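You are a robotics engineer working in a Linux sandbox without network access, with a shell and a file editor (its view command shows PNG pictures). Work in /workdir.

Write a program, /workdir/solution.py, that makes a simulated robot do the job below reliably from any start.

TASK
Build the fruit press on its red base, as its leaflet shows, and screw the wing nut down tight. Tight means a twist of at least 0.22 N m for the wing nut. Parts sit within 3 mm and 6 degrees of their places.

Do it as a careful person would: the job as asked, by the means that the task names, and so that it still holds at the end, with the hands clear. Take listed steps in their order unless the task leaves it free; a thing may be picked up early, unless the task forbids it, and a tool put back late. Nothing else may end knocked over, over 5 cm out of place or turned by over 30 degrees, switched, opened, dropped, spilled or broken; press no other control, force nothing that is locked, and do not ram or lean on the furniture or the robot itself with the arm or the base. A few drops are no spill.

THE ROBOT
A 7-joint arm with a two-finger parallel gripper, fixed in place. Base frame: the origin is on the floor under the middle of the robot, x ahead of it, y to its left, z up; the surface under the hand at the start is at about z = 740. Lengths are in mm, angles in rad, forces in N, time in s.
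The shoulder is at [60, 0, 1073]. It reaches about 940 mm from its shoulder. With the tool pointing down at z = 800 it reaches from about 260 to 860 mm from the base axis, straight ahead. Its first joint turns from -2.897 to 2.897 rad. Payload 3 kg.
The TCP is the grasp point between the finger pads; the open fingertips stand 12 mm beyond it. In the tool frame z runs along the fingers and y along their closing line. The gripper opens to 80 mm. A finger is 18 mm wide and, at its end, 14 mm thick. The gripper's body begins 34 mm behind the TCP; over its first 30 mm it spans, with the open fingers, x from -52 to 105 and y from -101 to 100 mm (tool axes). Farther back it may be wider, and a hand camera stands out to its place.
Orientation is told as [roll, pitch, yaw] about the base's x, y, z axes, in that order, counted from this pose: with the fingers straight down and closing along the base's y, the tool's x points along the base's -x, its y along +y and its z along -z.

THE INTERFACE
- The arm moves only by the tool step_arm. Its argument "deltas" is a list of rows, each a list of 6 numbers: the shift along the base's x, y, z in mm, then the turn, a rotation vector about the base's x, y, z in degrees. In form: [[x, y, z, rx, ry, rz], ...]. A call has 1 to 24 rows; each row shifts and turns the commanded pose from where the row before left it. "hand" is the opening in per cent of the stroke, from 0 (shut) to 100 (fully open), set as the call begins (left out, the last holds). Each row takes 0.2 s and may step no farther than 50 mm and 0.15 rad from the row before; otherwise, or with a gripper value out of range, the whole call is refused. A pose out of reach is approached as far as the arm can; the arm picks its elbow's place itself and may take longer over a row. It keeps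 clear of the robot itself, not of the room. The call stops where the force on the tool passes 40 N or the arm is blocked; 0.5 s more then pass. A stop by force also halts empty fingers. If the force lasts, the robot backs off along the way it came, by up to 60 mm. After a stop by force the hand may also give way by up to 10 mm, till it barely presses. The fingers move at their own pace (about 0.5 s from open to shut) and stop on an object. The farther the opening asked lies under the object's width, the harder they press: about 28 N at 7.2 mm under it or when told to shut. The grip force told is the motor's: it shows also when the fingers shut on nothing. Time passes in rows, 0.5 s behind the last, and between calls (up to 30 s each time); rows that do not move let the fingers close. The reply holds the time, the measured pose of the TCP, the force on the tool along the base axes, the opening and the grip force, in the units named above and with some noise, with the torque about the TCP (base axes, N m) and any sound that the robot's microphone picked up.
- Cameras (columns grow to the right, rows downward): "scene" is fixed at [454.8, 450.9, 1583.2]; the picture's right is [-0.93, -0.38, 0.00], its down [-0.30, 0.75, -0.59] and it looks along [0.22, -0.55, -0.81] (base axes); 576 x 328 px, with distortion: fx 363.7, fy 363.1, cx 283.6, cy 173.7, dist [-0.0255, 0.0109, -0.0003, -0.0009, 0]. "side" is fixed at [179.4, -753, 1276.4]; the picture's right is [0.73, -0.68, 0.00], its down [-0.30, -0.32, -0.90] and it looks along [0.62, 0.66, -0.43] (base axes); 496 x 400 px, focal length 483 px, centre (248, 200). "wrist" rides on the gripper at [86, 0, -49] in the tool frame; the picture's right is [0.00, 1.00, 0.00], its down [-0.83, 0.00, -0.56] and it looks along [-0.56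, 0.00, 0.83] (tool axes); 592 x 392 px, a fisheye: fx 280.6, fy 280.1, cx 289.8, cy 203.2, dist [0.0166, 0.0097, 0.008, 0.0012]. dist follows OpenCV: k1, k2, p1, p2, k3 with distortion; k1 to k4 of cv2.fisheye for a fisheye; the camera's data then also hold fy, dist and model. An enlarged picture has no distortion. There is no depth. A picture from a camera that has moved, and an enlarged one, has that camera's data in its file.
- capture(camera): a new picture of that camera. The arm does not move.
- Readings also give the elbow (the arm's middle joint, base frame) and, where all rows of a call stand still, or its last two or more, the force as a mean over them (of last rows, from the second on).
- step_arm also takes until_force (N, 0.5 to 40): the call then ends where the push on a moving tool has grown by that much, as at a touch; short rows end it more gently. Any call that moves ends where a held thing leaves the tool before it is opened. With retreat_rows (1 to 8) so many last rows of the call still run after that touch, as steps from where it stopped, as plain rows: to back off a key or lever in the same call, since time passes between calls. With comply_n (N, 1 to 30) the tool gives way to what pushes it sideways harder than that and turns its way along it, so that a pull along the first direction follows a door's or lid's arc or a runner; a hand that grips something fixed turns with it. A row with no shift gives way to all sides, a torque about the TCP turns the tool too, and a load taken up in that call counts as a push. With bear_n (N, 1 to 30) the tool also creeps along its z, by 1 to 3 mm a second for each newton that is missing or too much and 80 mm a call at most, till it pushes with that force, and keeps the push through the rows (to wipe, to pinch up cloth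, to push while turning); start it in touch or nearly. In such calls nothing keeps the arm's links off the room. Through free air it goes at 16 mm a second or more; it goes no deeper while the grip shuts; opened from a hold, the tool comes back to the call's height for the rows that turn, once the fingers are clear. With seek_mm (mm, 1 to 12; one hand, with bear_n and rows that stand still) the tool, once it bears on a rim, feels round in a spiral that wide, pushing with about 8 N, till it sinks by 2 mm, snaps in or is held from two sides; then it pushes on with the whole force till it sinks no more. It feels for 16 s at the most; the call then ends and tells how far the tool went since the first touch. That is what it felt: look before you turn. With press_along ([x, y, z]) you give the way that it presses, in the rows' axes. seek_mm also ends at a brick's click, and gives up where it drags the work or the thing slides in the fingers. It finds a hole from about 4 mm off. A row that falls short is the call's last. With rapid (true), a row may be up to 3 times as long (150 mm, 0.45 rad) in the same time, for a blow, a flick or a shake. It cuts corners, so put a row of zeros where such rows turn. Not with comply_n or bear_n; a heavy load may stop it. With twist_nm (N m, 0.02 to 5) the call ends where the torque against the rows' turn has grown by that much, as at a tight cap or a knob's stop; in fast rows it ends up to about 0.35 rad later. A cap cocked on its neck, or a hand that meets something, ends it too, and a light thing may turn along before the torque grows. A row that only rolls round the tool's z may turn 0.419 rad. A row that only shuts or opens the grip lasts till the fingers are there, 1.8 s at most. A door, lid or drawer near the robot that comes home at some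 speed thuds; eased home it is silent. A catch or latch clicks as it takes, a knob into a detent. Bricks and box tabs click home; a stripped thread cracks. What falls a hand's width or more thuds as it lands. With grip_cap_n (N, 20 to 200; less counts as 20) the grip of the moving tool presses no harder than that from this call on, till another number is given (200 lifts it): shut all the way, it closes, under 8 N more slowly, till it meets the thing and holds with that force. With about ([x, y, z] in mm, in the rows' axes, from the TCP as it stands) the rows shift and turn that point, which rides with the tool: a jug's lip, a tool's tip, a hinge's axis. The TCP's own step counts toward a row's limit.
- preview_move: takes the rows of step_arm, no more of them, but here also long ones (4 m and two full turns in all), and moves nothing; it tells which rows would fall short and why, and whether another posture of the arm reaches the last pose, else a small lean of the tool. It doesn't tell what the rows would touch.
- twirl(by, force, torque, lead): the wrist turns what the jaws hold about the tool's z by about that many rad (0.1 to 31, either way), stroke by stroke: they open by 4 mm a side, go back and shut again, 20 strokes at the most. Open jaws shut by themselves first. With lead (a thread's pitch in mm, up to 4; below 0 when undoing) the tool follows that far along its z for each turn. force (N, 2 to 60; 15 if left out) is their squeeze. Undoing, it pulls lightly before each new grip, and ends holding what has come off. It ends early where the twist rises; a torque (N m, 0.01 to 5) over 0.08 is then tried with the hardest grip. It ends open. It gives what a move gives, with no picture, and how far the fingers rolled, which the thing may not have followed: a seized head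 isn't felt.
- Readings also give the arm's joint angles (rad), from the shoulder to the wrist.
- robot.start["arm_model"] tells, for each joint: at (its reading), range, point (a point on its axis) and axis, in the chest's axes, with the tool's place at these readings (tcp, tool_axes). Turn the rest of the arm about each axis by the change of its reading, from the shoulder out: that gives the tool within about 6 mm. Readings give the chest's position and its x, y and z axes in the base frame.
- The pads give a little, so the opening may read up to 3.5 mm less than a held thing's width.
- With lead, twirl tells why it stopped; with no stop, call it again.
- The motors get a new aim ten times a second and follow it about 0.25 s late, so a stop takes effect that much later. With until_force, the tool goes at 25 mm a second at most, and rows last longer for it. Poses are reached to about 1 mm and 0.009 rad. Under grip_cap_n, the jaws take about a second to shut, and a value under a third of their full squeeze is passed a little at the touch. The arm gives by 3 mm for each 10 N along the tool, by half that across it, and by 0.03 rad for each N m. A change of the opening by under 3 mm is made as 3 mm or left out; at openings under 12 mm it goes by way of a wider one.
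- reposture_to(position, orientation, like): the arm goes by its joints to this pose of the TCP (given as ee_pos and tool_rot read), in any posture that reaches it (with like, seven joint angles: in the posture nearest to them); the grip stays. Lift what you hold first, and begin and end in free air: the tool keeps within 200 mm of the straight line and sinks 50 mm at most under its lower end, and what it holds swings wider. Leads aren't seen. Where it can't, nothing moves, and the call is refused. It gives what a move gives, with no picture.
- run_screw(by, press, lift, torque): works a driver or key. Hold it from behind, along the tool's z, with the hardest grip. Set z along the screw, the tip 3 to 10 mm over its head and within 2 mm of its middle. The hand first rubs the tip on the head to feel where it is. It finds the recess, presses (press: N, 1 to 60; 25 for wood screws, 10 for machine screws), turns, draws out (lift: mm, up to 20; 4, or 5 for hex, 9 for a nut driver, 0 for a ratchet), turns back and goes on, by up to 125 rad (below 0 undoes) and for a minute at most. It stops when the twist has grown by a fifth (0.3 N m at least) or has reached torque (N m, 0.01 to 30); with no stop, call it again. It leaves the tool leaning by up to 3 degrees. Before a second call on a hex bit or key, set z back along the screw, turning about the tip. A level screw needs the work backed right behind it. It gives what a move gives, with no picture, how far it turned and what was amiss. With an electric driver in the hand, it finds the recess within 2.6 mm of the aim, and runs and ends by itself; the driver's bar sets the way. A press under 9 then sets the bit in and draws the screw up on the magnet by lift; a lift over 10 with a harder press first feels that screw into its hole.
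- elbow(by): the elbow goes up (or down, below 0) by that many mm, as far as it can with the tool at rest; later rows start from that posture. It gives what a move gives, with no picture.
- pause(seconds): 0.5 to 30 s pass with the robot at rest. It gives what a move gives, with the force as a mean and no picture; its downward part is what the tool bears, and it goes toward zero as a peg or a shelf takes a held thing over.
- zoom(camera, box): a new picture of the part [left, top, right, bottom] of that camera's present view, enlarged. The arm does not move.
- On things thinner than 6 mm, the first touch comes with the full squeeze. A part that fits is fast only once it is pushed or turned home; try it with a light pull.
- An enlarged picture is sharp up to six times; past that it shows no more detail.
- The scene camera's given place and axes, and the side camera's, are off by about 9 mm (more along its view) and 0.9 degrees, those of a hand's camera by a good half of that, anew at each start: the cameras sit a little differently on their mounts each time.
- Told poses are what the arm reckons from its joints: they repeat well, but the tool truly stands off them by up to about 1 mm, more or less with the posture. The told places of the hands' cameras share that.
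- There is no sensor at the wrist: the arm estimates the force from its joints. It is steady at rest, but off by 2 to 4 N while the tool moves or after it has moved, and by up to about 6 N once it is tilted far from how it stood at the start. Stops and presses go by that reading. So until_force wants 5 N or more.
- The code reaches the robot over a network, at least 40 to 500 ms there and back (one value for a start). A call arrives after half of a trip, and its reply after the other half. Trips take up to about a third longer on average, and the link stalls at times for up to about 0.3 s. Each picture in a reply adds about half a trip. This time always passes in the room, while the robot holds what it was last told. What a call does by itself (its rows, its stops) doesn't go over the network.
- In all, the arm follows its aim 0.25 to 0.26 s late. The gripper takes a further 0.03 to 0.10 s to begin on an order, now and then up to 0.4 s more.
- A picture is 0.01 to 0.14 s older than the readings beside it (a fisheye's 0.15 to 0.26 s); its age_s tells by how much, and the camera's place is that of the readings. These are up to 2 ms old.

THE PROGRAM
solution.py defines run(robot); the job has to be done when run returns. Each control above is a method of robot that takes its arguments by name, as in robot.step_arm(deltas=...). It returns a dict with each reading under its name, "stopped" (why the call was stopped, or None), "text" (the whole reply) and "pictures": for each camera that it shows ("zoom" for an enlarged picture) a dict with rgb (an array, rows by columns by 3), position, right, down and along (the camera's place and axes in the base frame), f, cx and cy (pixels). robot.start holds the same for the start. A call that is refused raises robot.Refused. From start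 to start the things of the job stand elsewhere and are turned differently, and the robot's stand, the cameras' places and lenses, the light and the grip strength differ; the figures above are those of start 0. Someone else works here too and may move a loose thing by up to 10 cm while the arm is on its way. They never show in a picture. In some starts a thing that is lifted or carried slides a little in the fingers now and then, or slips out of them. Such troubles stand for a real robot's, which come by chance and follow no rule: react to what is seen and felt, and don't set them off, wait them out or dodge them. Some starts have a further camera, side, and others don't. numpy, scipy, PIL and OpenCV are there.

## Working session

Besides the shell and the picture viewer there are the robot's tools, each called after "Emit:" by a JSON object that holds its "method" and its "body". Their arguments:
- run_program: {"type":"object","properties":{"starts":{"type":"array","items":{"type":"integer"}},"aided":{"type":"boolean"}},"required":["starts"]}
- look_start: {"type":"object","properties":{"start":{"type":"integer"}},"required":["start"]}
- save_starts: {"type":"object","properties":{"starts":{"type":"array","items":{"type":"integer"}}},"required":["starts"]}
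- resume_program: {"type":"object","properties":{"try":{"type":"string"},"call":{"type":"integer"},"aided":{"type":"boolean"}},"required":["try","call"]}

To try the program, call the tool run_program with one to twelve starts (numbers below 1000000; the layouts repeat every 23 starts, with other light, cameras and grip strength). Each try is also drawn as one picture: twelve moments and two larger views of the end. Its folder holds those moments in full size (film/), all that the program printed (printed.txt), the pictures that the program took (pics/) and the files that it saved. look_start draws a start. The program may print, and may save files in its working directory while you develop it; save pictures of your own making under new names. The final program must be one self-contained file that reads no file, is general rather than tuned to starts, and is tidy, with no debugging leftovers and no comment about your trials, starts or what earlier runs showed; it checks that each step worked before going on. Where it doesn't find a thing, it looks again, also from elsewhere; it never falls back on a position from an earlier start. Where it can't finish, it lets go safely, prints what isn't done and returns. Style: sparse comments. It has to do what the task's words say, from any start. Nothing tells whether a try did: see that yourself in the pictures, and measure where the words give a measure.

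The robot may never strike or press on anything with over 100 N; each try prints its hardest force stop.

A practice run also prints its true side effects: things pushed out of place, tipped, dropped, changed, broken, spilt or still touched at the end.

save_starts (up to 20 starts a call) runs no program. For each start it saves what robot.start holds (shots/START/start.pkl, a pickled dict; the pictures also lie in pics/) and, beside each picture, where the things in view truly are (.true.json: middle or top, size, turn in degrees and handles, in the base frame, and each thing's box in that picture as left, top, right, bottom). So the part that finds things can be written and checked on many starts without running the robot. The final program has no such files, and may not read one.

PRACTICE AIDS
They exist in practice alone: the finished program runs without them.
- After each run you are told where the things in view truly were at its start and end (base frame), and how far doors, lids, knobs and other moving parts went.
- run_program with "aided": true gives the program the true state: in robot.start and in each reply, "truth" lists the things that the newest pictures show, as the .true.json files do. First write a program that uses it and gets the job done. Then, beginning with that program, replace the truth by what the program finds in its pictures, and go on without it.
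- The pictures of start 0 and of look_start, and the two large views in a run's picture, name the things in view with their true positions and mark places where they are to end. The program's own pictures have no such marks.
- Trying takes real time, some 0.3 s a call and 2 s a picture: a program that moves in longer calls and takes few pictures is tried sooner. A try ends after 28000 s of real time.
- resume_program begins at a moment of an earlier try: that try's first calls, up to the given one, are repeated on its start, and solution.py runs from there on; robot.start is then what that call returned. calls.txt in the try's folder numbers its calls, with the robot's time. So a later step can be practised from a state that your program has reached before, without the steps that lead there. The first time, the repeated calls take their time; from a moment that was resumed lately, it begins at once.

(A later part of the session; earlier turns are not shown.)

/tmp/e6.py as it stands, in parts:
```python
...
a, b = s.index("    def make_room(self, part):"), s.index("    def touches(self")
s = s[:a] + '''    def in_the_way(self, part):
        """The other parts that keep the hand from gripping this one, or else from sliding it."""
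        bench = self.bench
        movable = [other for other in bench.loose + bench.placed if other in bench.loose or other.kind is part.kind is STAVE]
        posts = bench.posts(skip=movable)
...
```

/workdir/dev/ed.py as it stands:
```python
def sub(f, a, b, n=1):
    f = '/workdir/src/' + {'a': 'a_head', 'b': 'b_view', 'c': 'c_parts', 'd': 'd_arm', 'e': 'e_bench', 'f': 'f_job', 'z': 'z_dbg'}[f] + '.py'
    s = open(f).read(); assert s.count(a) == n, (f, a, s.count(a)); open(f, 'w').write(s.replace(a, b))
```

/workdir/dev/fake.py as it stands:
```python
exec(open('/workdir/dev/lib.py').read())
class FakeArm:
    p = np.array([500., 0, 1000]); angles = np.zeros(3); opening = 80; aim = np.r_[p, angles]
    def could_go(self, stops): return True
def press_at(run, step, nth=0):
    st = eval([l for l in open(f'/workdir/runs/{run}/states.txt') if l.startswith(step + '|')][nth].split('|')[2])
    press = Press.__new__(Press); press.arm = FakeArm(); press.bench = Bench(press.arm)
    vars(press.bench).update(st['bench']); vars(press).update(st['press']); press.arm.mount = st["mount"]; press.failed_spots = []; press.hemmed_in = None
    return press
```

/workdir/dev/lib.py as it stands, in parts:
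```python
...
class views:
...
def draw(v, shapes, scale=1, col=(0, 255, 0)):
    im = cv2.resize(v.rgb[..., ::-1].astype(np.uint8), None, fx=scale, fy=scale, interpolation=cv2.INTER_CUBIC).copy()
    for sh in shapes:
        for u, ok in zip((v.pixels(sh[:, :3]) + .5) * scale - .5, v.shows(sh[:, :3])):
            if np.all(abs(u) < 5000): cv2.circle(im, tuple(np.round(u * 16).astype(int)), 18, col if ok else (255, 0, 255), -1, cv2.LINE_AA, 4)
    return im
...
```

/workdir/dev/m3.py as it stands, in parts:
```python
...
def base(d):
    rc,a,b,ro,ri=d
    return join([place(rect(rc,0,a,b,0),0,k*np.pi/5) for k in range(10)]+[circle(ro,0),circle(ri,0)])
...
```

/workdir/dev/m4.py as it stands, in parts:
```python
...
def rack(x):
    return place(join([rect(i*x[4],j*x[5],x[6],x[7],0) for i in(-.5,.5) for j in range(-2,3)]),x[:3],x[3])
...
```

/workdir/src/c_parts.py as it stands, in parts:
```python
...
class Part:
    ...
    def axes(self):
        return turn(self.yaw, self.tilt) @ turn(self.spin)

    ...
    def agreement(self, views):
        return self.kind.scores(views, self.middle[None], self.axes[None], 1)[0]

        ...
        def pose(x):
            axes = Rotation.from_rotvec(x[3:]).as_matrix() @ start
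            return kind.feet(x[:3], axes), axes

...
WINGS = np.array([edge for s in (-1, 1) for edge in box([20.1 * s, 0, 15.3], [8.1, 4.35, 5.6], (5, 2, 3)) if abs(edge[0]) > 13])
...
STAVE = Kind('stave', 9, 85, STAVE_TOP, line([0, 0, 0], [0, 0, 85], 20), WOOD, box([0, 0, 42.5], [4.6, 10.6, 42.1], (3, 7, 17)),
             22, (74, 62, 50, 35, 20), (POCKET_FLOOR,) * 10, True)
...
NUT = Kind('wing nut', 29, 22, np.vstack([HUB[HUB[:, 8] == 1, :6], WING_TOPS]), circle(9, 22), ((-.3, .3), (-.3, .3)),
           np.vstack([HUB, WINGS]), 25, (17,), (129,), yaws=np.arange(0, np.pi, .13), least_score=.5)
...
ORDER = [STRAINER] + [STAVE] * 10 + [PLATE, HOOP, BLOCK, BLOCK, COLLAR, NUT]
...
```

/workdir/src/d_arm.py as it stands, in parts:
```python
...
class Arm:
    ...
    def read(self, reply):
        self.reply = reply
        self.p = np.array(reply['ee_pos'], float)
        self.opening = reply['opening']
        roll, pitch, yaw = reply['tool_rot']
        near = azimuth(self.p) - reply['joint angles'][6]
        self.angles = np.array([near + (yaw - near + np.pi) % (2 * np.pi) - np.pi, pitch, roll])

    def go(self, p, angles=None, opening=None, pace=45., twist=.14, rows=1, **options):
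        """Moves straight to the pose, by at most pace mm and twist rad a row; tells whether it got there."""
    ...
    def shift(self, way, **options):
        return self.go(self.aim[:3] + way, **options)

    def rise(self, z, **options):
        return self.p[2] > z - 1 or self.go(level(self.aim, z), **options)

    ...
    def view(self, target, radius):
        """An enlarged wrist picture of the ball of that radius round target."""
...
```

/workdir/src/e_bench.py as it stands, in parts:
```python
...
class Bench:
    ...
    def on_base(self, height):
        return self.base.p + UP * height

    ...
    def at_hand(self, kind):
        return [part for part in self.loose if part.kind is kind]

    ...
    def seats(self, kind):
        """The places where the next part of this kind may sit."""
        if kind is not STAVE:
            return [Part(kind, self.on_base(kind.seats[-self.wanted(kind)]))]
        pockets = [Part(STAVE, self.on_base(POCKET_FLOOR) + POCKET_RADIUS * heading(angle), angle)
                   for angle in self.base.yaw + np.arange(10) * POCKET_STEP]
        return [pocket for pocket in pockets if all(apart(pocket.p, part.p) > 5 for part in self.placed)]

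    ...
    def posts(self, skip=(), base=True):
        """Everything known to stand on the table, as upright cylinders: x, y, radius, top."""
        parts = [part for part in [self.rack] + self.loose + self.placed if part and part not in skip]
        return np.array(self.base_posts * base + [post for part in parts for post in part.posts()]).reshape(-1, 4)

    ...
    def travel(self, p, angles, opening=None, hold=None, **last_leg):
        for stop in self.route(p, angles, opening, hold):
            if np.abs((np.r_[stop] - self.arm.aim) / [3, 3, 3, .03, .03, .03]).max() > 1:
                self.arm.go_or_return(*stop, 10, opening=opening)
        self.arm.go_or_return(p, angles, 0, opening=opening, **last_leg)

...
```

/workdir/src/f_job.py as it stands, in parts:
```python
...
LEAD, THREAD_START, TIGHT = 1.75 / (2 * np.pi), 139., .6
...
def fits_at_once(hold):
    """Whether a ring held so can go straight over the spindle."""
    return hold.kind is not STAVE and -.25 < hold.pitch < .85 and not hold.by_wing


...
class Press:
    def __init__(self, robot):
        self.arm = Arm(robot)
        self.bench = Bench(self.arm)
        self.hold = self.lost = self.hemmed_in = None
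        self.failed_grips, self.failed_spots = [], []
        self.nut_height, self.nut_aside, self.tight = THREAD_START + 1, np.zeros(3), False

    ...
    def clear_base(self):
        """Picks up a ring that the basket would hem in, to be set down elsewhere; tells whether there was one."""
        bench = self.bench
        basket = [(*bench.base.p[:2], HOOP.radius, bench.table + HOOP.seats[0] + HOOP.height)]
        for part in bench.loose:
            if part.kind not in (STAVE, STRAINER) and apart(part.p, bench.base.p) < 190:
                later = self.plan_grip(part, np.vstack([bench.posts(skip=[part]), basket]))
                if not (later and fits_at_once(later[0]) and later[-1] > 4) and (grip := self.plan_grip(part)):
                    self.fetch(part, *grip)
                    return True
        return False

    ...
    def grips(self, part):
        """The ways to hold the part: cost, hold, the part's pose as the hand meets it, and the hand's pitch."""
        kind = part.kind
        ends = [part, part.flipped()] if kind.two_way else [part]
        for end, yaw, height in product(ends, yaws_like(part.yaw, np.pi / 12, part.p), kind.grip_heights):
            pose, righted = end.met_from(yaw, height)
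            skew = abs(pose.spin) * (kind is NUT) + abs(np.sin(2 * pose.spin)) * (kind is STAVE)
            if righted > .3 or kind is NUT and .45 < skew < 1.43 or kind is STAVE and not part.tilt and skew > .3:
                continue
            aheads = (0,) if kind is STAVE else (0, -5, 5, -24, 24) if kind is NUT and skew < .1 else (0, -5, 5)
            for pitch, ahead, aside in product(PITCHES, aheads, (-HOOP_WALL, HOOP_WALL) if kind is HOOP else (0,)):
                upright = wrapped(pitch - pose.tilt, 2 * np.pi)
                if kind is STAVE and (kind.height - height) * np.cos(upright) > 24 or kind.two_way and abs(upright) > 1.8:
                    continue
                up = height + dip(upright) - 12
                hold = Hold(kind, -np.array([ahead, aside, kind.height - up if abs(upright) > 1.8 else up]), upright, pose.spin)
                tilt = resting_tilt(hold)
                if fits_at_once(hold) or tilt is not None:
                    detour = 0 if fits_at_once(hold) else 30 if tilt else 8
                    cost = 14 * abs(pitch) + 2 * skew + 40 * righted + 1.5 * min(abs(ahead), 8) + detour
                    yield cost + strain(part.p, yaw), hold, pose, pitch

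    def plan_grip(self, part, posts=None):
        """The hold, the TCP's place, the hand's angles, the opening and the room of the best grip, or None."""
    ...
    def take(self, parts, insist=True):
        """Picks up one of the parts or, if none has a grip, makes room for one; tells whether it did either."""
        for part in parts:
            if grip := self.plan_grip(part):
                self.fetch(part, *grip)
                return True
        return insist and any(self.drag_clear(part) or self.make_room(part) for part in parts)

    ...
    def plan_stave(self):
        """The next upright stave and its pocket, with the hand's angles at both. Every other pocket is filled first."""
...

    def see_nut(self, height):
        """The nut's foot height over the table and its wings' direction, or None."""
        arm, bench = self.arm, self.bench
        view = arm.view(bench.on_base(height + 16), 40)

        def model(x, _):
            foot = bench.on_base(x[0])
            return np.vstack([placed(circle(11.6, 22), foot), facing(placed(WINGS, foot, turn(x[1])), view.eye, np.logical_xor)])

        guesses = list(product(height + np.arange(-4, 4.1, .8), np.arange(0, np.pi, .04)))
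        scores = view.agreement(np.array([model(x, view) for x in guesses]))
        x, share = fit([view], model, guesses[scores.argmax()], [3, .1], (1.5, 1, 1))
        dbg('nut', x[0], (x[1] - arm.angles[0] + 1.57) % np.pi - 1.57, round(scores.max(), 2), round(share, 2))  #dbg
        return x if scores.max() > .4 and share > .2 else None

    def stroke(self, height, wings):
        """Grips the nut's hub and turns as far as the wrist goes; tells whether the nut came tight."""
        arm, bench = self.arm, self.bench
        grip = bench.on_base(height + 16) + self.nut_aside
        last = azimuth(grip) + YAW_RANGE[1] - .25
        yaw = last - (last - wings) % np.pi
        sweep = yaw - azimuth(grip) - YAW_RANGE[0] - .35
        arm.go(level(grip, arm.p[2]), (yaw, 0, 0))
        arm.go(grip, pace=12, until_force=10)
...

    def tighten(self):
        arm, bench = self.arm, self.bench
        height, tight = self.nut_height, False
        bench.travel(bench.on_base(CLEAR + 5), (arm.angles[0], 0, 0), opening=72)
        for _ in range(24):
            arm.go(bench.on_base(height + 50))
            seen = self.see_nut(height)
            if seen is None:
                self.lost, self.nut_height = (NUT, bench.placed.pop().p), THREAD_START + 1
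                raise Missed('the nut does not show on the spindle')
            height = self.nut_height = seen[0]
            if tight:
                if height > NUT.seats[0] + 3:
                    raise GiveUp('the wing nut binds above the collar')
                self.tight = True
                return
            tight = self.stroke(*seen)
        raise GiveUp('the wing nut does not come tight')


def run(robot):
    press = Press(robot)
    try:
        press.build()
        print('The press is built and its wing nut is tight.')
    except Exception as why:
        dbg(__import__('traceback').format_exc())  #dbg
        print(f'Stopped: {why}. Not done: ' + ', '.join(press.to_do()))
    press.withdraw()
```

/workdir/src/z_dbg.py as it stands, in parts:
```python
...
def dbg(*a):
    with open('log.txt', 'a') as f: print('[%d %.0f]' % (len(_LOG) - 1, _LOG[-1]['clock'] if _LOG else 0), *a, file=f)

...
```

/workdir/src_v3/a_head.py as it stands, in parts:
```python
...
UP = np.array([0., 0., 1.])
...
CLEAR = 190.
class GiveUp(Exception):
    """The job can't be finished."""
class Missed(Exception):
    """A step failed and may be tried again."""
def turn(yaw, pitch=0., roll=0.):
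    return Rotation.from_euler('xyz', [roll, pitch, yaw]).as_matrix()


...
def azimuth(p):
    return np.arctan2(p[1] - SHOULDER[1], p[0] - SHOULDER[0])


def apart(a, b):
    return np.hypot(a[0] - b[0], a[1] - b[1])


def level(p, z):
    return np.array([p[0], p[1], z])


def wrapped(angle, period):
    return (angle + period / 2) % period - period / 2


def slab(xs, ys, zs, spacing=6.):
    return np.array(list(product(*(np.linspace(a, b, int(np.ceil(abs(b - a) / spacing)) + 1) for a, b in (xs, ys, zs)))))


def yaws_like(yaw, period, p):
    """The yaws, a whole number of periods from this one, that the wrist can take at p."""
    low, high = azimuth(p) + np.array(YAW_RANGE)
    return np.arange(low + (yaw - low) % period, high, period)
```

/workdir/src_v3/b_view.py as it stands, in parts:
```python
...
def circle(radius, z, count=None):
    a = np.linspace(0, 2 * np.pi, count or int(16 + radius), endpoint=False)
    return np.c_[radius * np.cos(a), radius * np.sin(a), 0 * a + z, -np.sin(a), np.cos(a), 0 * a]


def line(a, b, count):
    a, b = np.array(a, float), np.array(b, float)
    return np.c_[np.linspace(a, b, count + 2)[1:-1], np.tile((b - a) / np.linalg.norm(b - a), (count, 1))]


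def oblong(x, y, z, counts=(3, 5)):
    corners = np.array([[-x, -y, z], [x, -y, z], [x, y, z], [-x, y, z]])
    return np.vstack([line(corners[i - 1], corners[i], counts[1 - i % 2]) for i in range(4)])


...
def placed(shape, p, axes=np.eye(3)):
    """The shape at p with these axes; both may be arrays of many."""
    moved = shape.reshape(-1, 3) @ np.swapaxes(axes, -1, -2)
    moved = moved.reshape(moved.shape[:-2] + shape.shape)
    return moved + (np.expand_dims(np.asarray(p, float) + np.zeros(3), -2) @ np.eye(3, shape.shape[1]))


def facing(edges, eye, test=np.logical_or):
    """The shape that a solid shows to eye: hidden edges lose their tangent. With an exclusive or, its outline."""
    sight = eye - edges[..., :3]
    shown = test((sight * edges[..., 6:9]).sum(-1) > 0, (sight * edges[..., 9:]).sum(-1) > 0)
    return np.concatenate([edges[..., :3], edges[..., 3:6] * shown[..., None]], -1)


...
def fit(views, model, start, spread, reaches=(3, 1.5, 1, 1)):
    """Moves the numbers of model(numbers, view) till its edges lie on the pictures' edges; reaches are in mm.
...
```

View /tmp/m.png

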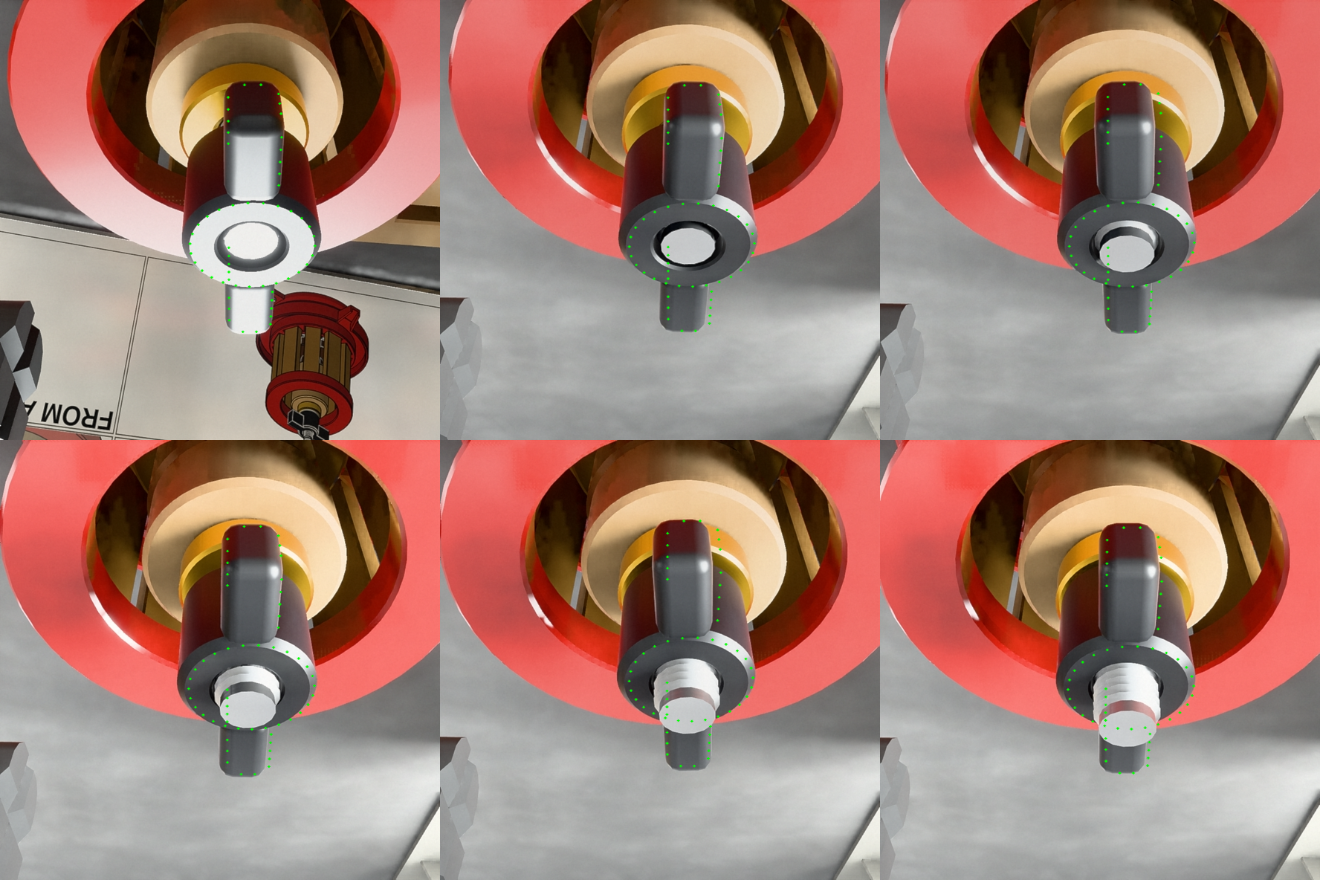

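```bash
cd /workdir; cat > dev/t_seenut.py <<'EOF'
exec(open('/workdir/dev/fake.py').read())
import re
def nut_in(view, base, height, reach=4):
    across = view.axes[:, 0] * [1, 1, 0]
    hub = np.vstack([circle(11.6, 22), circle(12.5, 21)] + [line(across * side + 2 * UP, across * side + 20 * UP, 6) for side in (-12.5, 12.5)])
    def model(x, _):
        foot = base + UP * x[0] + across * x[2]
        return np.vstack([placed(hub, foot), facing(placed(WINGS, foot, turn(x[1])), view.eye, np.logical_xor)])
    yaws, shifts = np.arange(0, np.pi, .04), slab((-reach, reach), (0, 0), (-1.5, 1.5), .5)
    scores = np.array([view.agreement(placed(model((height, yaw, 0), view), shifts @ [UP, 0 * UP, across])) for yaw in yaws])
    i, j = np.unravel_index(scores.argmax(), scores.shape)
    x, share = fit([view], model, shifts[j] + [height, yaws[i], 0], [2, .1, 1], (1, .7, .7))
    return x, scores.max(), share
runs = sys.argv[1:] or ['043_start16', '043_start13', '038_start25', '035_start20', '038_start31', '038_start33', '034_start12', '038_start29']
for run in runs:
    V = views('/workdir/runs/' + run); b = press_at(run, 'wing nut').bench
    rows = re.findall(r'\[(\d+) \d+\] nut (\S+) (\S+) (\S+) (\S+)', open(f'/workdir/runs/{run}/log.txt').read())[:14]
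    out = []; t = time.time()
    for i, h, *_ in rows:
        v = V[int(i)]; x, s, sh = nut_in(v, b.base.p, 137, 10)
        out.append((float(h), x[0], wrapped(x[1] - v.d['angles'][0], np.pi), x[2], s, sh))
    print(run, round((time.time() - t) / len(rows), 2)); print(np.array(out).T)
EOF
python3 dev/t_seenut.py
```

```text
043_start16 0.3
[[139.05 138.2  137.08 135.85 135.64 133.84 133.66 132.92 132.34 130.21 129.87 133.19 141.06 136.43]
 [139.11 138.1  137.16 136.1  135.55 134.48 133.69 132.76 131.98 130.93 130.28 129.25 129.7  129.35]
 [  0.02  -0.04  -0.     0.     0.01   0.02  -0.03  -0.    -0.03   0.01   0.02  -0.01   0.13   0.94]
 [ -0.08  -0.7   -0.94  -0.94  -0.99  -0.83  -0.83  -0.77  -0.83  -0.93  -1.06  -0.86  -0.19  -0.28]
 [  0.79   0.71   0.73   0.73   0.69   0.69   0.7    0.71   0.62   0.59   0.62   0.58   0.63   0.57]
 [  0.66   0.61   0.6    0.66   0.67   0.62   0.63   0.63   0.56   0.56   0.56   0.56   0.54   0.65]]
043_start13 0.29
[[139.26 137.57 136.55 135.92 135.03 134.29 133.02 132.74 131.6  130.72 129.62 128.72 128.56]
 [139.34 137.59 136.56 135.88 134.99 134.28 133.06 132.62 131.36 130.64 129.65 128.94 128.42]
 [ -0.01   0.02   0.03   0.03   0.03  -0.01   0.02   0.03   0.03   0.03   0.03  -0.02   0.64]
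 [  0.14  -0.52  -0.34  -0.55  -0.59  -0.29  -0.57  -0.47  -0.71  -0.67  -0.78  -0.51  -0.42]
 [  0.72   0.63   0.62   0.6    0.63   0.61   0.65   0.6    0.57   0.53   0.53   0.52   0.47]
 [  0.63   0.67   0.64   0.62   0.61   0.58   0.63   0.63   0.58   0.57   0.53   0.49   0.53]]
038_start25 0.3
[[139.67 137.93 136.89 136.1  135.31 134.69 133.21 132.71 130.99 131.01 130.2  128.75 128.92]
 [139.72 138.2  136.77 136.18 135.48 134.72 133.9  132.88 131.66 130.92 130.06 129.43 128.89]
 [  0.03   0.02   0.03  -0.02   0.03  -0.    -0.    -0.01  -0.02  -0.01   0.04   0.     0.64]
 [  0.13   0.44   0.46   0.96   0.51   0.42   0.9    0.94   0.97   0.71   0.55   1.02   0.98]
 [  0.73   0.67   0.66   0.66   0.66   0.66   0.66   0.69   0.64   0.59   0.57   0.58   0.53]
 [  0.66   0.69   0.7    0.62   0.73   0.65   0.65   0.63   0.6    0.56   0.57   0.54   0.64]]
035_start20 0.29
[[140.77 138.46 137.28 136.56 135.5  135.04 133.7  132.91 131.91 131.14 131.66 129.87 129.45 129.06]
 [140.72 138.74 137.57 136.83 135.82 135.14 134.33 133.38 132.62 131.77 131.62 130.58 130.01 129.49]
 [  0.     0.02   0.    -0.     0.02   0.02   0.01   0.03  -0.     0.02   0.02   0.01   0.02   0.66]
 [  0.37   0.92   0.92   0.96   0.98   0.59   0.7    0.94   0.99   0.92  -0.01   0.94   0.96   0.56]
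 [  0.78   0.71   0.73   0.66   0.7    0.69   0.69   0.73   0.69   0.64   0.67   0.64   0.6    0.52]
 [  0.68   0.63   0.62   0.54   0.65   0.67   0.67   0.6    0.51   0.52   0.61   0.55   0.54   0.54]]
038_start31 0.29
[[139.23 137.88 137.25 136.18 135.43 134.9  133.88 132.39 131.97 130.8  130.24 129.36 128.54]
 [139.34 138.2  137.26 136.4  135.5  134.92 133.91 132.93 131.85 130.75 130.18 129.4  128.36]
 [ -0.01   0.02   0.     0.01  -0.03   0.    -0.     0.01   0.01   0.01  -0.01   0.02   0.65]
 [  0.2   -0.82  -0.67  -0.68  -0.62  -0.48  -0.58  -0.76  -0.7   -0.42  -0.55  -0.63  -0.49]
 [  0.76   0.72   0.67   0.73   0.73   0.73   0.75   0.75   0.67   0.62   0.59   0.6    0.53]
 [  0.63   0.64   0.72   0.61   0.65   0.61   0.57   0.67   0.67   0.55   0.52   0.58   0.6 ]]
038_start33 0.3
[[139.24 137.69 136.96 136.14 135.25 134.08 133.3  132.43 131.89 130.66 129.88 129.36 128.39]
 [139.31 137.67 136.87 136.09 135.21 134.03 133.22 132.36 131.72 130.45 129.7  129.17 128.22]
 [ -0.01  -0.02  -0.02   0.02  -0.     0.01  -0.01  -0.01  -0.01  -0.01  -0.01   0.     0.65]
 [ -0.14  -0.38  -0.4   -0.71  -0.54  -0.8   -0.52  -0.44  -0.49  -0.52  -0.34  -0.65  -0.42]
 [  0.78   0.68   0.68   0.67   0.69   0.69   0.68   0.72   0.7    0.65   0.58   0.59   0.5 ]
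 [  0.7    0.64   0.69   0.69   0.58   0.7    0.55   0.57   0.46   0.48   0.51   0.56   0.58]]
034_start12 0.29
[[139.77 138.35 137.67 136.39 136.04 134.93 133.94 133.14 132.26 131.35 130.61 129.82 129.1 ]
 [139.85 138.33 137.66 136.46 136.03 134.97 133.96 133.17 132.16 131.27 130.49 129.65 129.09]
 [ -0.02   0.    -0.01   0.01  -0.01  -0.    -0.01   0.01  -0.02   0.01   0.     0.01   0.64]
 [  0.02   0.29   0.2    0.31   0.06   0.27   0.21   0.34   0.25   0.15   0.21   0.32   0.69]
 [  0.8    0.69   0.71   0.69   0.69   0.7    0.7    0.72   0.7    0.62   0.64   0.61   0.52]
 [  0.71   0.56   0.51   0.58   0.54   0.6    0.49   0.61   0.52   0.57   0.53   0.52   0.51]]
038_start29 0.29
[[139.1  138.76 137.81 137.   136.27 135.28 134.35 133.36 132.39 131.91 131.09 130.07 129.05 128.81]
 [139.16 138.8  137.99 137.08 136.44 135.46 134.46 133.53 132.58 131.84 131.   130.05 128.98 128.69]
 [  0.34   0.03  -0.01  -0.01  -0.02  -0.01   0.    -0.01  -0.01  -0.02  -0.01   0.01  -0.01   0.64]
 [ -0.09  -0.43  -0.72  -0.64  -0.78  -0.69  -0.43  -0.52  -0.45  -0.49  -0.56  -0.55  -0.74  -0.34]
 [  0.71   0.66   0.69   0.7    0.72   0.71   0.73   0.73   0.73   0.72   0.66   0.6    0.64   0.5 ]
 [  0.68   0.69   0.7    0.73   0.69   0.73   0.71   0.7    0.63   0.61   0.63   0.64   0.57   0.62]]
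```

```bash
cd /workdir; cat > /tmp/e8.py <<'EOF'
exec(open('/workdir/dev/ed.py').read())
s = open('/workdir/src/f_job.py').read()
a, b = s.index('    def see_nut'), s.index('    def stroke')
s = s[:a] + '''    def nut_in(self, view):
        """The nut's foot height over the table and its wings' direction as the view shows them, or None."""
        across = level(view.axes[:, 0], 0)
        hub = np.vstack([circle(11.6, 22), circle(12.5, 21)] + [line(across * y + 2 * UP, across * y + 20 * UP, 6) for y in (-12.5, 12.5)])

        def model(x, _):
            foot = self.bench.on_base(x[0]) + across * x[2]
            return np.vstack([placed(hub, foot), facing(placed(WINGS, foot, turn(x[1])), view.eye, np.logical_xor)])

        starts, shifts = slab((138, 138), (0, np.pi), (0, 0), .04), slab((-11, 11), (0, 0), (-1.5, 1.5), .5)
        scores = np.array([view.agreement(placed(model(x, view), shifts @ [UP, 0 * UP, across])) for x in starts])
        i, j = np.unravel_index(scores.argmax(), scores.shape)
        x, share = fit([view], model, starts[i] + shifts[j], [2, .1, 1], (1, .7, .7))
        dbg('nut', x[0], (x[1] - self.arm.angles[0] + 1.57) % np.pi - 1.57, round(scores.max(), 2), round(share, 2))  #dbg
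        return x[:2] if scores.max() > .4 and share > .3 else None

    def see_nut(self, height):
        """Looks at the nut on the spindle, from other sides if need be."""
        arm, bench = self.arm, self.bench
        for yaw in arm.angles[0], azimuth(bench.base.p) - .6, azimuth(bench.base.p) + 1:
            arm.go(bench.on_base(height + 50))
            arm.rise(arm.aim[2]) if yaw == arm.angles[0] else None
        raise NotImplementedError

''' + s[b:]
a, b = s.index('    def see_nut'), s.index('    def stroke')
s = s[:a] + '''    def see_nut(self, height):
        """Looks at the nut on the spindle, from other sides if need be."""
        arm, bench = self.arm, self.bench
        arm.go(bench.on_base(height + 50))
        for yaw in arm.aim[3], azimuth(arm.p) - .6, azimuth(arm.p) + 1:
            arm.shift(0, angles=(yaw, 0, 0))
            if (seen := self.nut_in(arm.view(bench.on_base(height + 16), 40))) is not None:
                return seen
        self.lost = NUT, bench.placed.pop().p
        raise Missed('the nut does not show on the spindle')

''' + s[b:]
a, b = s.index('    def tighten'), s.index('def run(robot)')
s = s[:a] + '''    def tighten(self):
        self.bench.travel(self.bench.on_base(CLEAR + 5), (self.arm.angles[0], 0, 0), opening=72)
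        height, wings = self.see_nut(THREAD_START + 1)
        for _ in range(24):
            tight = self.stroke(height, wings)
            height, wings = self.see_nut(height)
            if tight:
                if height > NUT.seats[0] + 3:
                    raise GiveUp('the wing nut binds above the collar')
                self.tight = True
                return
        raise GiveUp('the wing nut does not come tight')


''' + s[b:]
open('/workdir/src/f_job.py', 'w').write(s)
sub('f', "self.nut_height, self.nut_aside, self.tight = THREAD_START + 1, np.zeros(3), False", "self.nut_aside, self.tight = np.zeros(3), False")
EOF
python3 /tmp/e8.py; grep -v preview runs/043_start14/log.txt | cut -c1-210 | awk '/DROP stave 8/{f=1} f' | head -64
```

```text
[95 846] DROP stave 8 [ 64.73 172.86 269.4 ]
[95 846]   ! 857.0 [ 774.5   72.7 1009.1] ['heard: thud', 'left the tool']
[95 846] MISSED stave 8 it slipped out of the fingers
[103 898] examined stave [823.01 167.55 765.45] [([822.2, 167.4, 765.4], 1.57, 0.89), ([822.2, 167.4, 765.3], 1.57, 0.89), ([822.2, 167.4, 765.4], 1.57, 0.88)]
[103 898] found stave [825.69 209.76 765.34] -1.653003052374693 1.5703616151918918 -3.095585419976862 0.8872810551215545
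[103 898] stave [839.86 162.89 745.4 ] [-0.03 -0.1   0.  ] pocket 1.26 -1.89
[104 906] last look [-0.09  0.32  0.  ] 0.97
[105 922] held stave [0.02 0.   0.07] 0.0 deg 0.97
[105 922] release [723.6 -56.7 867.7] 4.0 of 4.4
[106 933] seat stave 0.79
[106 933] drag stave [822.2  167.4  765.36] [822.04 165.38 781.36] [0.31 0.   0.  ] [-118.07  -21.44    0.  ]
[114 1003] examined stave [696.53 120.45 751.48] [([696.5, 121.0, 749.5], 1.56, 0.66)]
[114 1003] found stave [687.46 162.51 749.22] -1.357530632843964 1.563087520209712 -1.5563703489172327 0.6552322510630492
[114 1003] grip stave 17.1 [  6.9    0.   -76.11] -0.98 [689.33 153.88 756.18] [1.78 0.6  0.  ] 26.32 20.0
[115 1011] last look stave [-0.11 -0.36] 0.33 0.42
[115 1011] MISSED stave 9 it is not where it was seen
[123 1060] examined stave [696.74 119.47 751.64] [([696.5, 120.9, 749.8], 1.56, 0.66)]
[123 1060] found stave [687.74 162.47 749.24] -1.3637778325737995 1.557602355789004 -1.5593690801670854 0.6624341270661789
[123 1060] grip stave 17.1 [  6.82   0.   -76.05] -0.98 [689.56 153.8  756.18] [1.78 0.6  0.  ] 26.25 20.0
[124 1068] last look stave [ 0.07 -0.15] 0.31 0.39
[124 1068] MISSED stave 9 it is not where it was seen
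[127 1090] unwind [2.053, 0.443, -1.854, 2.314, 0.606, 0.824, -0.424]
[127 1090] repostured [ 474.9   -64.   1140.1    -0.15    0.      0.  ] [-0.284, -0.436, 0.113, 2.337, 0.051, 1.241, -0.049]
[132 1126] examined stave [696.24 119.76 753.57] [([696.2, 121.0, 750.4], 1.54, 0.62)]
[132 1126] found stave [687.45 162.57 749.06] -1.3630537256299555 1.5402296604704717 -1.569756604714554 0.621020637892815
[132 1126] grip stave 17.0 [  6.85  -0.   -75.84] -1.0 [689.29 153.81 756.18] [1.78 0.6  0.  ] 26.02 20.0
[133 1134] last look stave [ 0.15 -0.3 ] 0.54 0.57
[133 1134] MISSED stave 9 the hand touched something on its way down
[141 1186] examined stave [697.71 122.01 748.56] [([697.5, 121.5, 749.5], 1.57, 0.67), ([697.5, 121.6, 749.0], 1.56, 0.65)]
[141 1186] found stave [688.74 163.07 749.35] -1.363035665161977 1.568129760139627 -1.5618339538602326 0.6716041349129362
[141 1186] grip stave 17.1 [  6.63   0.   -76.23] -0.97 [704.46  88.49 756.18] [-1.36  0.6   0.  ] 26.2 11.95
[142 1198] last look stave [0.   0.18] 0.55 0.6
[142 1198] MISSED stave 9 the hand touched something on its way down
[150 1246] examined stave [697.83 122.15 750.92] [([697.9, 121.2, 749.9], 1.55, 0.65)]
[150 1246] found stave [689.21 162.79 749.2 ] -1.3654037623730275 1.554516297107496 -1.5590133340928816 0.6524315647146831
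[150 1246] grip stave 19.9 [  6.68  -0.   -76.74] -0.79 [690.88 154.81 756.01] [1.78 0.8  0.  ] 26.26 20.0
[151 1254] last look stave [ 0.29 -0.26] 0.34 0.41
[151 1254] MISSED stave 9 it is not where it was seen
[154 1271] unwind [2.227, 0.276, -1.998, 2.328, 0.374, 0.749, -0.269]
[154 1271] repostured [ 475.    -63.7  1139.6    -0.15    0.      0.  ] [-0.281, -0.436, 0.112, 2.337, 0.051, 1.239, -0.042]
[159 1307] examined stave [698.06 121.09 755.1 ] [([698.3, 121.8, 755.1], 1.55, 0.38)]
[163 1327] examined stave [712.4   16.44 752.78] [([720.0, 18.0, 749.5], 1.57, 0.56), ([718.7, 24.5, 749.3], 1.57, 0.5), ([715.8, 37.8, 749.3], 1.57, 0.49)]
[167 1355] examined stave [878.59  26.59 756.65] [([878.1, 25.8, 759.3], 1.51, 0.35)]
[175 1398] examined stave [699.75 123.33 753.9 ] []
[179 1418] examined stave [722.32 150.27 754.11] [([759.1, 125.4, 769.5], 1.57, 0.46)]
[187 1477] examined stave [880.18  24.09 758.84] [([880.4, 25.1, 757.8], 1.51, 0.36)]
[191 1497] examined stave [722.9  149.28 753.39] [([722.5, 148.7, 755.9], 1.32, 0.48)]
[195 1518] examined stave [697.54 120.62 753.04] [([698.0, 121.4, 749.5], 1.56, 0.67)]
[195 1518] found stave [689.33 162.95 748.98] -1.3650994456381336 1.5588226831735246 -1.5584769133473046 0.6712600237446403
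[195 1518] grip stave 19.9 [  6.94  -0.   -76.77] -0.78 [690.99 154.98 756.01] [1.78 0.8  0.  ] 26.27 20.0
[196 1526] last look stave [-0.09 -0.13] 0.31 0.35
[196 1526] MISSED stave 9 it is not where it was seen
[204 1572] examined stave [698.48 121.32 751.49] [([698.0, 121.2, 750.0], 1.56, 0.65)]
[204 1572] found stave [689.31 162.84 749.4 ] -1.36421957992529 1.5574517709530433 -1.5605271410750419 0.6454721415552718
[204 1572] grip stave 19.9 [  6.5   -0.   -76.77] -0.78 [690.98 154.87 756.01] [1.78 0.8  0.  ] 26.23 20.0
[205 1580] last look stave [ 0.14 -0.3 ] 0.3 0.37
[205 1580] MISSED stave 9 it is not where it was seen
[208 1597] unwind [2.014, 0.471, -1.826, 2.304, 0.641, 0.843, -0.452]
[208 1597] repostured [ 475.    -63.3  1139.7    -0.16    0.      0.  ] [-0.283, -0.436, 0.113, 2.337, 0.052, 1.241, -0.04]
[213 1634] examined stave [697.73 120.16 755.46] [([697.5, 120.6, 755.4], 1.4, 0.5)]
[217 1654] examined stave [723.78  19.46 756.31] [([735.8, 40.5, 749.0], 1.56, 0.48), ([712.9, 51.7, 749.3], 1.57, 0.48), ([737.3, 32.2, 750.6], 1.51, 0.43)]
[221 1676] examined stave [709.12  39.16 749.68] [([720.2, 17.8, 749.1], 1.57, 0.55), ([717.4, 30.9, 749.0], 1.57, 0.49), ([738.2, 31.5, 749.5], 1.57, 0.44)]
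[229 1720] examined stave [696.13 121.55 750.5 ] [([696.9, 121.3, 748.9], 1.57, 0.5)]
[233 1740] examined stave [709.81 150.71 752.11] [([698.0, 121.4, 749.5], 1.56, 0.54), ([709.1, 150.2, 753.5], 1.46, 0.38)]
```

```bash
cd /workdir; cat > /tmp/v.py <<'EOF'
exec(open('/workdir/dev/fake.py').read())
V = views('/workdir/runs/043_start14'); press = press_at('043_start14', 'stave 9', 2); b = press.bench
print([(p.kind.name, p.p, p.tilt) for p in b.loose if p.kind is STAVE], b.rack.p, b.rack.yaw)
ims=[]
for i in (100,106+1,108,111,113,115):
    v = V[i]
    ims.append(cv2.resize(draw(v, [p.edges for p in b.at_hand(STAVE)] + [placed(oblong(46, 95, 20, (14, 20)), b.rack.p, b.rack.axes)], 1), (440, 440)))
cv2.imwrite('/tmp/m.png', np.vstack([np.hstack(ims[:3]), np.hstack(ims[3:])]))
EOF
python3 /tmp/v.py; awk '$1>935 && $1<965' runs/043_start14/moves.txt | sed 's/elb.*J/J/' | cut -c1-250
```

```text
[('stave', array([893.27, -19.48, 744.06]), 1.565107731830264), ('stave', array([687.46, 162.51, 749.22]), 1.563087520209712)] [814.36  87.69 739.7 ] 3.1085330668523805
949.7 17 [  98.4  222.1 -118.2    3.2    3.3  125.7] {'until_force': 10, 'hand': 0.0} -> [822.5 166.  811. ] [ 0.31  0.   -0.  ] F [1.1, -0.4, -0.2] [-0.13, 0.04, 0.15] op 0.0 J [ 0.24  1.1  -0.05  1.    0.04  1.04 -0.11] 
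952.7 12 [ -0.1  -0.1 -35.9   0.    0.    0. ] {'until_force': 6} -> [822.5 165.9 781.7] [ 0.31 -0.   -0.  ] F [0.2, 1.1, 0.9] [-0.17, 0.03, -0.03] op 0.0 J [ 0.24  1.16 -0.04  0.97  0.04  1.01 -0.11] ['stopped in row 12: the force on the tool change
958.2 24 [-94.5 -17.1   0.    0.    0.    0. ] {'bear_n': 8, 'press_along': [0, 0, -1]} -> [731.1 149.9 781.5] [ 0.31 -0.01 -0.  ] F [2.2, 0.5, 8.5] [0.18, -0.1, -0.09] op 0.0 J [ 0.26  0.82 -0.04  1.62  0.04  0.69 -0.11] 
960.1 6 [-23.6  -4.3   0.    0.    0.    0. ] {'bear_n': 8, 'press_along': [0, 0, -1]} -> [707.4 145.9 781.7] [ 0.31 -0.01 -0.  ] F [1.5, 0.0, 9.1] [0.02, -0.02, 0.0] op 0.0 J [ 0.26  0.76 -0.04  1.74  0.04  0.63 -0.11] 
961.0 1 [0. 0. 0. 0. 0. 0.] {} -> [707.4 145.9 781.7] [ 0.31 -0.01 -0.  ] F [1.4, -0.1, 9.2] [0.01, -0.03, -0.01] op 0.0 J [ 0.26  0.76 -0.04  1.74  0.04  0.64 -0.11] 
962.6 4 [  0.   0. 148.   0.   0.   0.] {} -> [705.5 144.8 925.2] [ 0.31 -0.01 -0.  ] F [2.9, -0.7, 0.0] [-0.1, 0.33, -0.19] op 0.0 J [ 0.26  0.5  -0.04  1.76  0.03  0.88 -0.1 ] 
964.5 4 [ 13.4   4.5 142.2  -3.5  13.7  -5. ] {'hand': 100.0} -> [ 719.   149.  1066.8] [0.23 0.24 0.  ] F [1.3, -0.5, 0.9] [-0.1, 0.05, 0.06] op 80.0 J [ 0.26  0.6  -0.05  1.18  0.03  1.61 -0.02] 
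```

View /tmp/m.png

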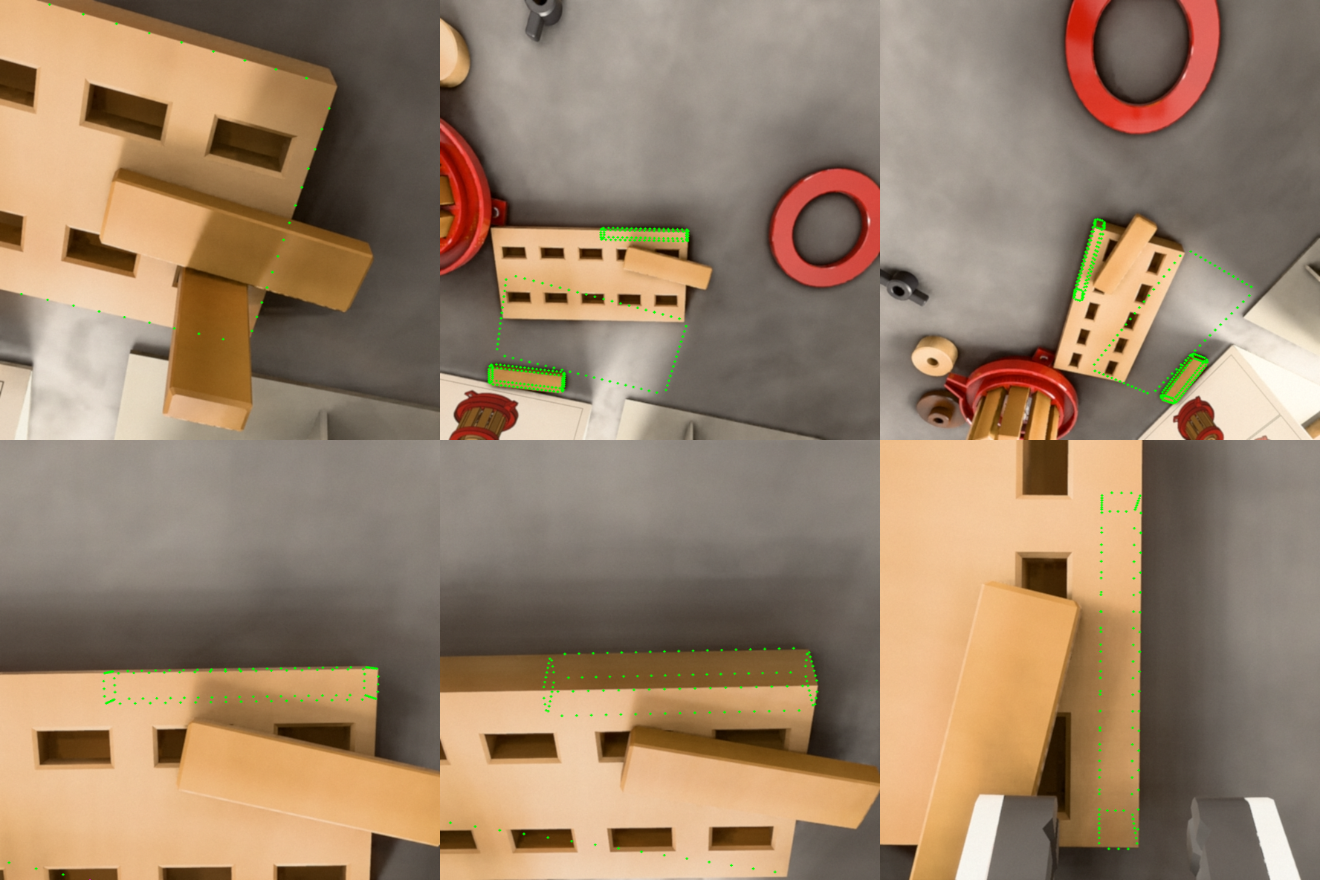

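```bash
cd /workdir; cat > /tmp/e9.py <<'EOF'
exec(open('/workdir/dev/ed.py').read())
sub('f', """        for end, yaw, height in product(ends, yaws_like(part.yaw, np.pi / 12, part.p), kind.grip_heights):""",
"""        yaws = yaws_like(part.yaw, np.pi / (36 if kind is NUT else 12), part.p)
        for end, yaw, height in product(ends, yaws, kind.grip_heights):""")
sub('f', """            skew = abs(pose.spin) * (kind is NUT) + abs(np.sin(2 * pose.spin)) * (kind is STAVE)
            if righted > .3 or kind is NUT and .45 < skew < 1.43 or kind is STAVE and not part.tilt and skew > .3:
                continue
            aheads = (0,) if kind is STAVE else (0, -5, 5, -24, 24) if kind is NUT and skew < .1 else (0, -5, 5)""",
"""            skew = abs(pose.spin) * (kind is NUT) + abs(np.sin(2 * pose.spin)) * (kind is STAVE)
            if righted > .3 or kind is NUT and .45 < skew < 1.43 or kind is STAVE and not part.tilt and skew > .3:
                continue
            aheads = (0,) if kind is STAVE else (0, -5, 5, -24, 24) if kind is NUT and skew < .05 else (0, -5, 5)""")
EOF
python3 /tmp/e9.py; cat > dev/t_mc.py <<'EOF'
exec(open('/workdir/dev/fake.py').read())
def dbg(*a): pass
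runs = {}
for d in sorted(glob.glob('/workdir/runs/03[0-9]_start*')):
    try:
        if any(l.startswith('strainer|') for l in open(d + '/states.txt')): runs[int(d.split('start')[1]) % 23] = d.split('/')[-1]
    except FileNotFoundError: pass
rng = np.random.default_rng(int(sys.argv[1]))
for lay in [int(a) for a in sys.argv[3:]] or sorted(runs):
    worst = {}
    for k in range(int(sys.argv[2])):
        press = press_at(runs[lay], 'strainer'); b = press.bench
        for part in b.loose:
            if part.kind is not STAVE: part.p = part.p + rng.normal(0, .8, 3) * [1, 1, 0]; part.yaw += rng.normal(0, .05) if part.kind is NUT else rng.uniform(0, 1)
        def note(name, v): worst.setdefault(name, []).append(v)
        moved = []
        def fetch(part, *grip):
            note('early ' + part.kind.name, round(grip[-1], 1)); b.loose.remove(part); moved.append(part.kind)
        press.fetch = fetch; press.drag_clear = lambda part: note('DRAG ' + part.kind.name, -1) or b.loose.remove(part) or True
        while press.clear_base(): pass
        for kind in ORDER:
            if kind is STAVE:
                plan = press.plan_stave()
                if not plan: note('stave', -1); stave = b.at_hand(STAVE)[0]; seat = b.seats(STAVE)[0]
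                else: stave, seat = plan[0], plan[4]
                b.loose.remove(stave); b.placed.append(seat); continue
            parts = sorted(b.at_hand(kind), key=lambda part: apart(part.p, b.base.p))
            grips = [(part, press.plan_grip(part)) for part in parts]
            part, grip = next(((p, g) for p, g in grips if g), (parts[0] if parts else None, None))
            if part:
                note(kind.name, round(grip[-1], 1) if grip else -1); b.loose.remove(part)
                if grip and not fits_at_once(grip[0]): note('detour ' + kind.name, 0)
            b.placed.append(b.seats(kind)[0])
    print(lay, runs[lay], {n: (len(v), float(min(v))) for n, v in worst.items() if min(v) < 5}, flush=True)
EOF
(time python3 dev/t_mc.py 0 4 0 1 2 3 4 5 6 7 8 9 10 11) > /tmp/mc0.txt 2>&1 & (time python3 dev/t_mc.py 0 4 12 13 14 15 16 17 18 19 20 21 22) > /tmp/mc1.txt 2>&1; wait; cat /tmp/mc0.txt /tmp/mc1.txt
```

```text
0 038_start23 {'early pressing plate': (4, 4.0)}
1 038_start24 {}
2 038_start25 {}
3 038_start26 {}
4 038_start27 {'wing nut': (4, 4.6)}
5 038_start28 {}
6 038_start29 {}
7 038_start30 {}
8 038_start31 {}
9 038_start32 {}
10 038_start33 {}
11 038_start34 {'early wing nut': (3, 1.9), 'wing nut': (1, 4.0)}

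real	3m46.109s
user	3m38.484s
sys	0m5.184s
12 039_start12 {}
13 039_start13 {}
14 039_start14 {}
15 034_start15 {'early thrust collar': (4, 1.5)}
16 039_start16 {}
17 039_start17 {}
18 039_start18 {'early wing nut': (4, 2.9)}
19 037_start42 {}
20 035_start20 {}
21 035_start21 {}
22 034_start22 {'strainer': (4, 4.2)}

real	2m52.946s
user	2m48.289s
sys	0m1.907s
```

```bash
cd /workdir; cat > /tmp/e10.py <<'EOF'
exec(open('/workdir/dev/ed.py').read())
sub('f', """                if not (later and fits_at_once(later[0]) and later[-1] > 4) and (grip := self.plan_grip(part)):
                    self.fetch(part, *grip)
                    return True
""", """                if not (later and fits_at_once(later[0]) and later[-1] > 4) and self.take([part], insist=not later):
                    return True
""")
sub('f', '''        """Picks up a ring that the basket would hem in, to be set down elsewhere; tells whether there was one."""''',
 '''        """Moves a ring away that the basket would hem in; tells whether there was one."""''')
EOF
python3 /tmp/e10.py; sed -i "s/if kind is STAVE:\$/if kind is STAVE and len(sys.argv) > 9:/; s/            parts = sorted(b.at_hand(kind), key/            if kind is STAVE: b.loose.remove(b.at_hand(STAVE)[0]); b.placed.append(b.seats(STAVE)[0]); continue\n            parts = sorted(b.at_hand(kind), key/" dev/t_mc.py; (time python3 dev/t_mc.py 1 24 11 15 0) > /tmp/mc0.txt 2>&1 & (time python3 dev/t_mc.py 1 24 18 22 4) > /tmp/mc1.txt 2>&1; wait; cat /tmp/mc0.txt /tmp/mc1.txt
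```

```text
11 038_start34 {'early wing nut': (13, 1.6), 'wing nut': (11, 1.6)}
15 034_start15 {'early thrust collar': (24, 1.5)}
0 038_start23 {'early pressing plate': (24, 2.6)}

real	4m51.853s
user	4m46.181s
sys	0m3.311s
18 039_start18 {'early wing nut': (24, 1.5)}
22 034_start22 {'strainer': (24, 3.1)}
4 038_start27 {'DRAG wing nut': (24, -1.0)}

real	6m58.950s
user	6m37.265s
sys	0m19.979s
```

```bash
cd /workdir; cat > /tmp/e11.py <<'EOF'
exec(open('/workdir/dev/ed.py').read())
sub('f', """                later = self.plan_grip(part, np.vstack([bench.posts(skip=[part]), basket]))
""", """                gone = [other for other in bench.loose if other is part or ORDER.index(other.kind) < ORDER.index(part.kind)]
                later = self.plan_grip(part, np.vstack([bench.posts(skip=gone), basket]))
""")
EOF
python3 /tmp/e11.py; (time python3 dev/t_mc.py 2 6 0 1 2 3 4 5 6 7 8 9 10 11) > /tmp/mc0.txt 2>&1 & (time python3 dev/t_mc.py 2 6 12 13 14 15 16 17 18 19 20 21 22) > /tmp/mc1.txt 2>&1; wait; cat /tmp/mc0.txt /tmp/mc1.txt
```

```text
0 038_start23 {'early pressing plate': (6, 2.8)}
1 038_start24 {'pressing block': (10, 4.8)}
2 038_start25 {}
3 038_start26 {}
4 038_start27 {'wing nut': (6, 4.2)}
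5 038_start28 {}
6 038_start29 {}
7 038_start30 {}
8 038_start31 {}
9 038_start32 {}
10 038_start33 {}
11 038_start34 {'early wing nut': (5, 1.6), 'wing nut': (1, 4.9)}

real	4m8.012s
user	4m3.344s
sys	0m3.067s
12 039_start12 {}
13 039_start13 {}
14 039_start14 {}
15 034_start15 {'early thrust collar': (6, 1.7)}
16 039_start16 {}
17 039_start17 {}
18 039_start18 {'early wing nut': (6, 1.7)}
19 037_start42 {}
20 035_start20 {}
21 035_start21 {}
22 034_start22 {}

real	3m33.181s
user	3m30.664s
sys	0m1.844s
```

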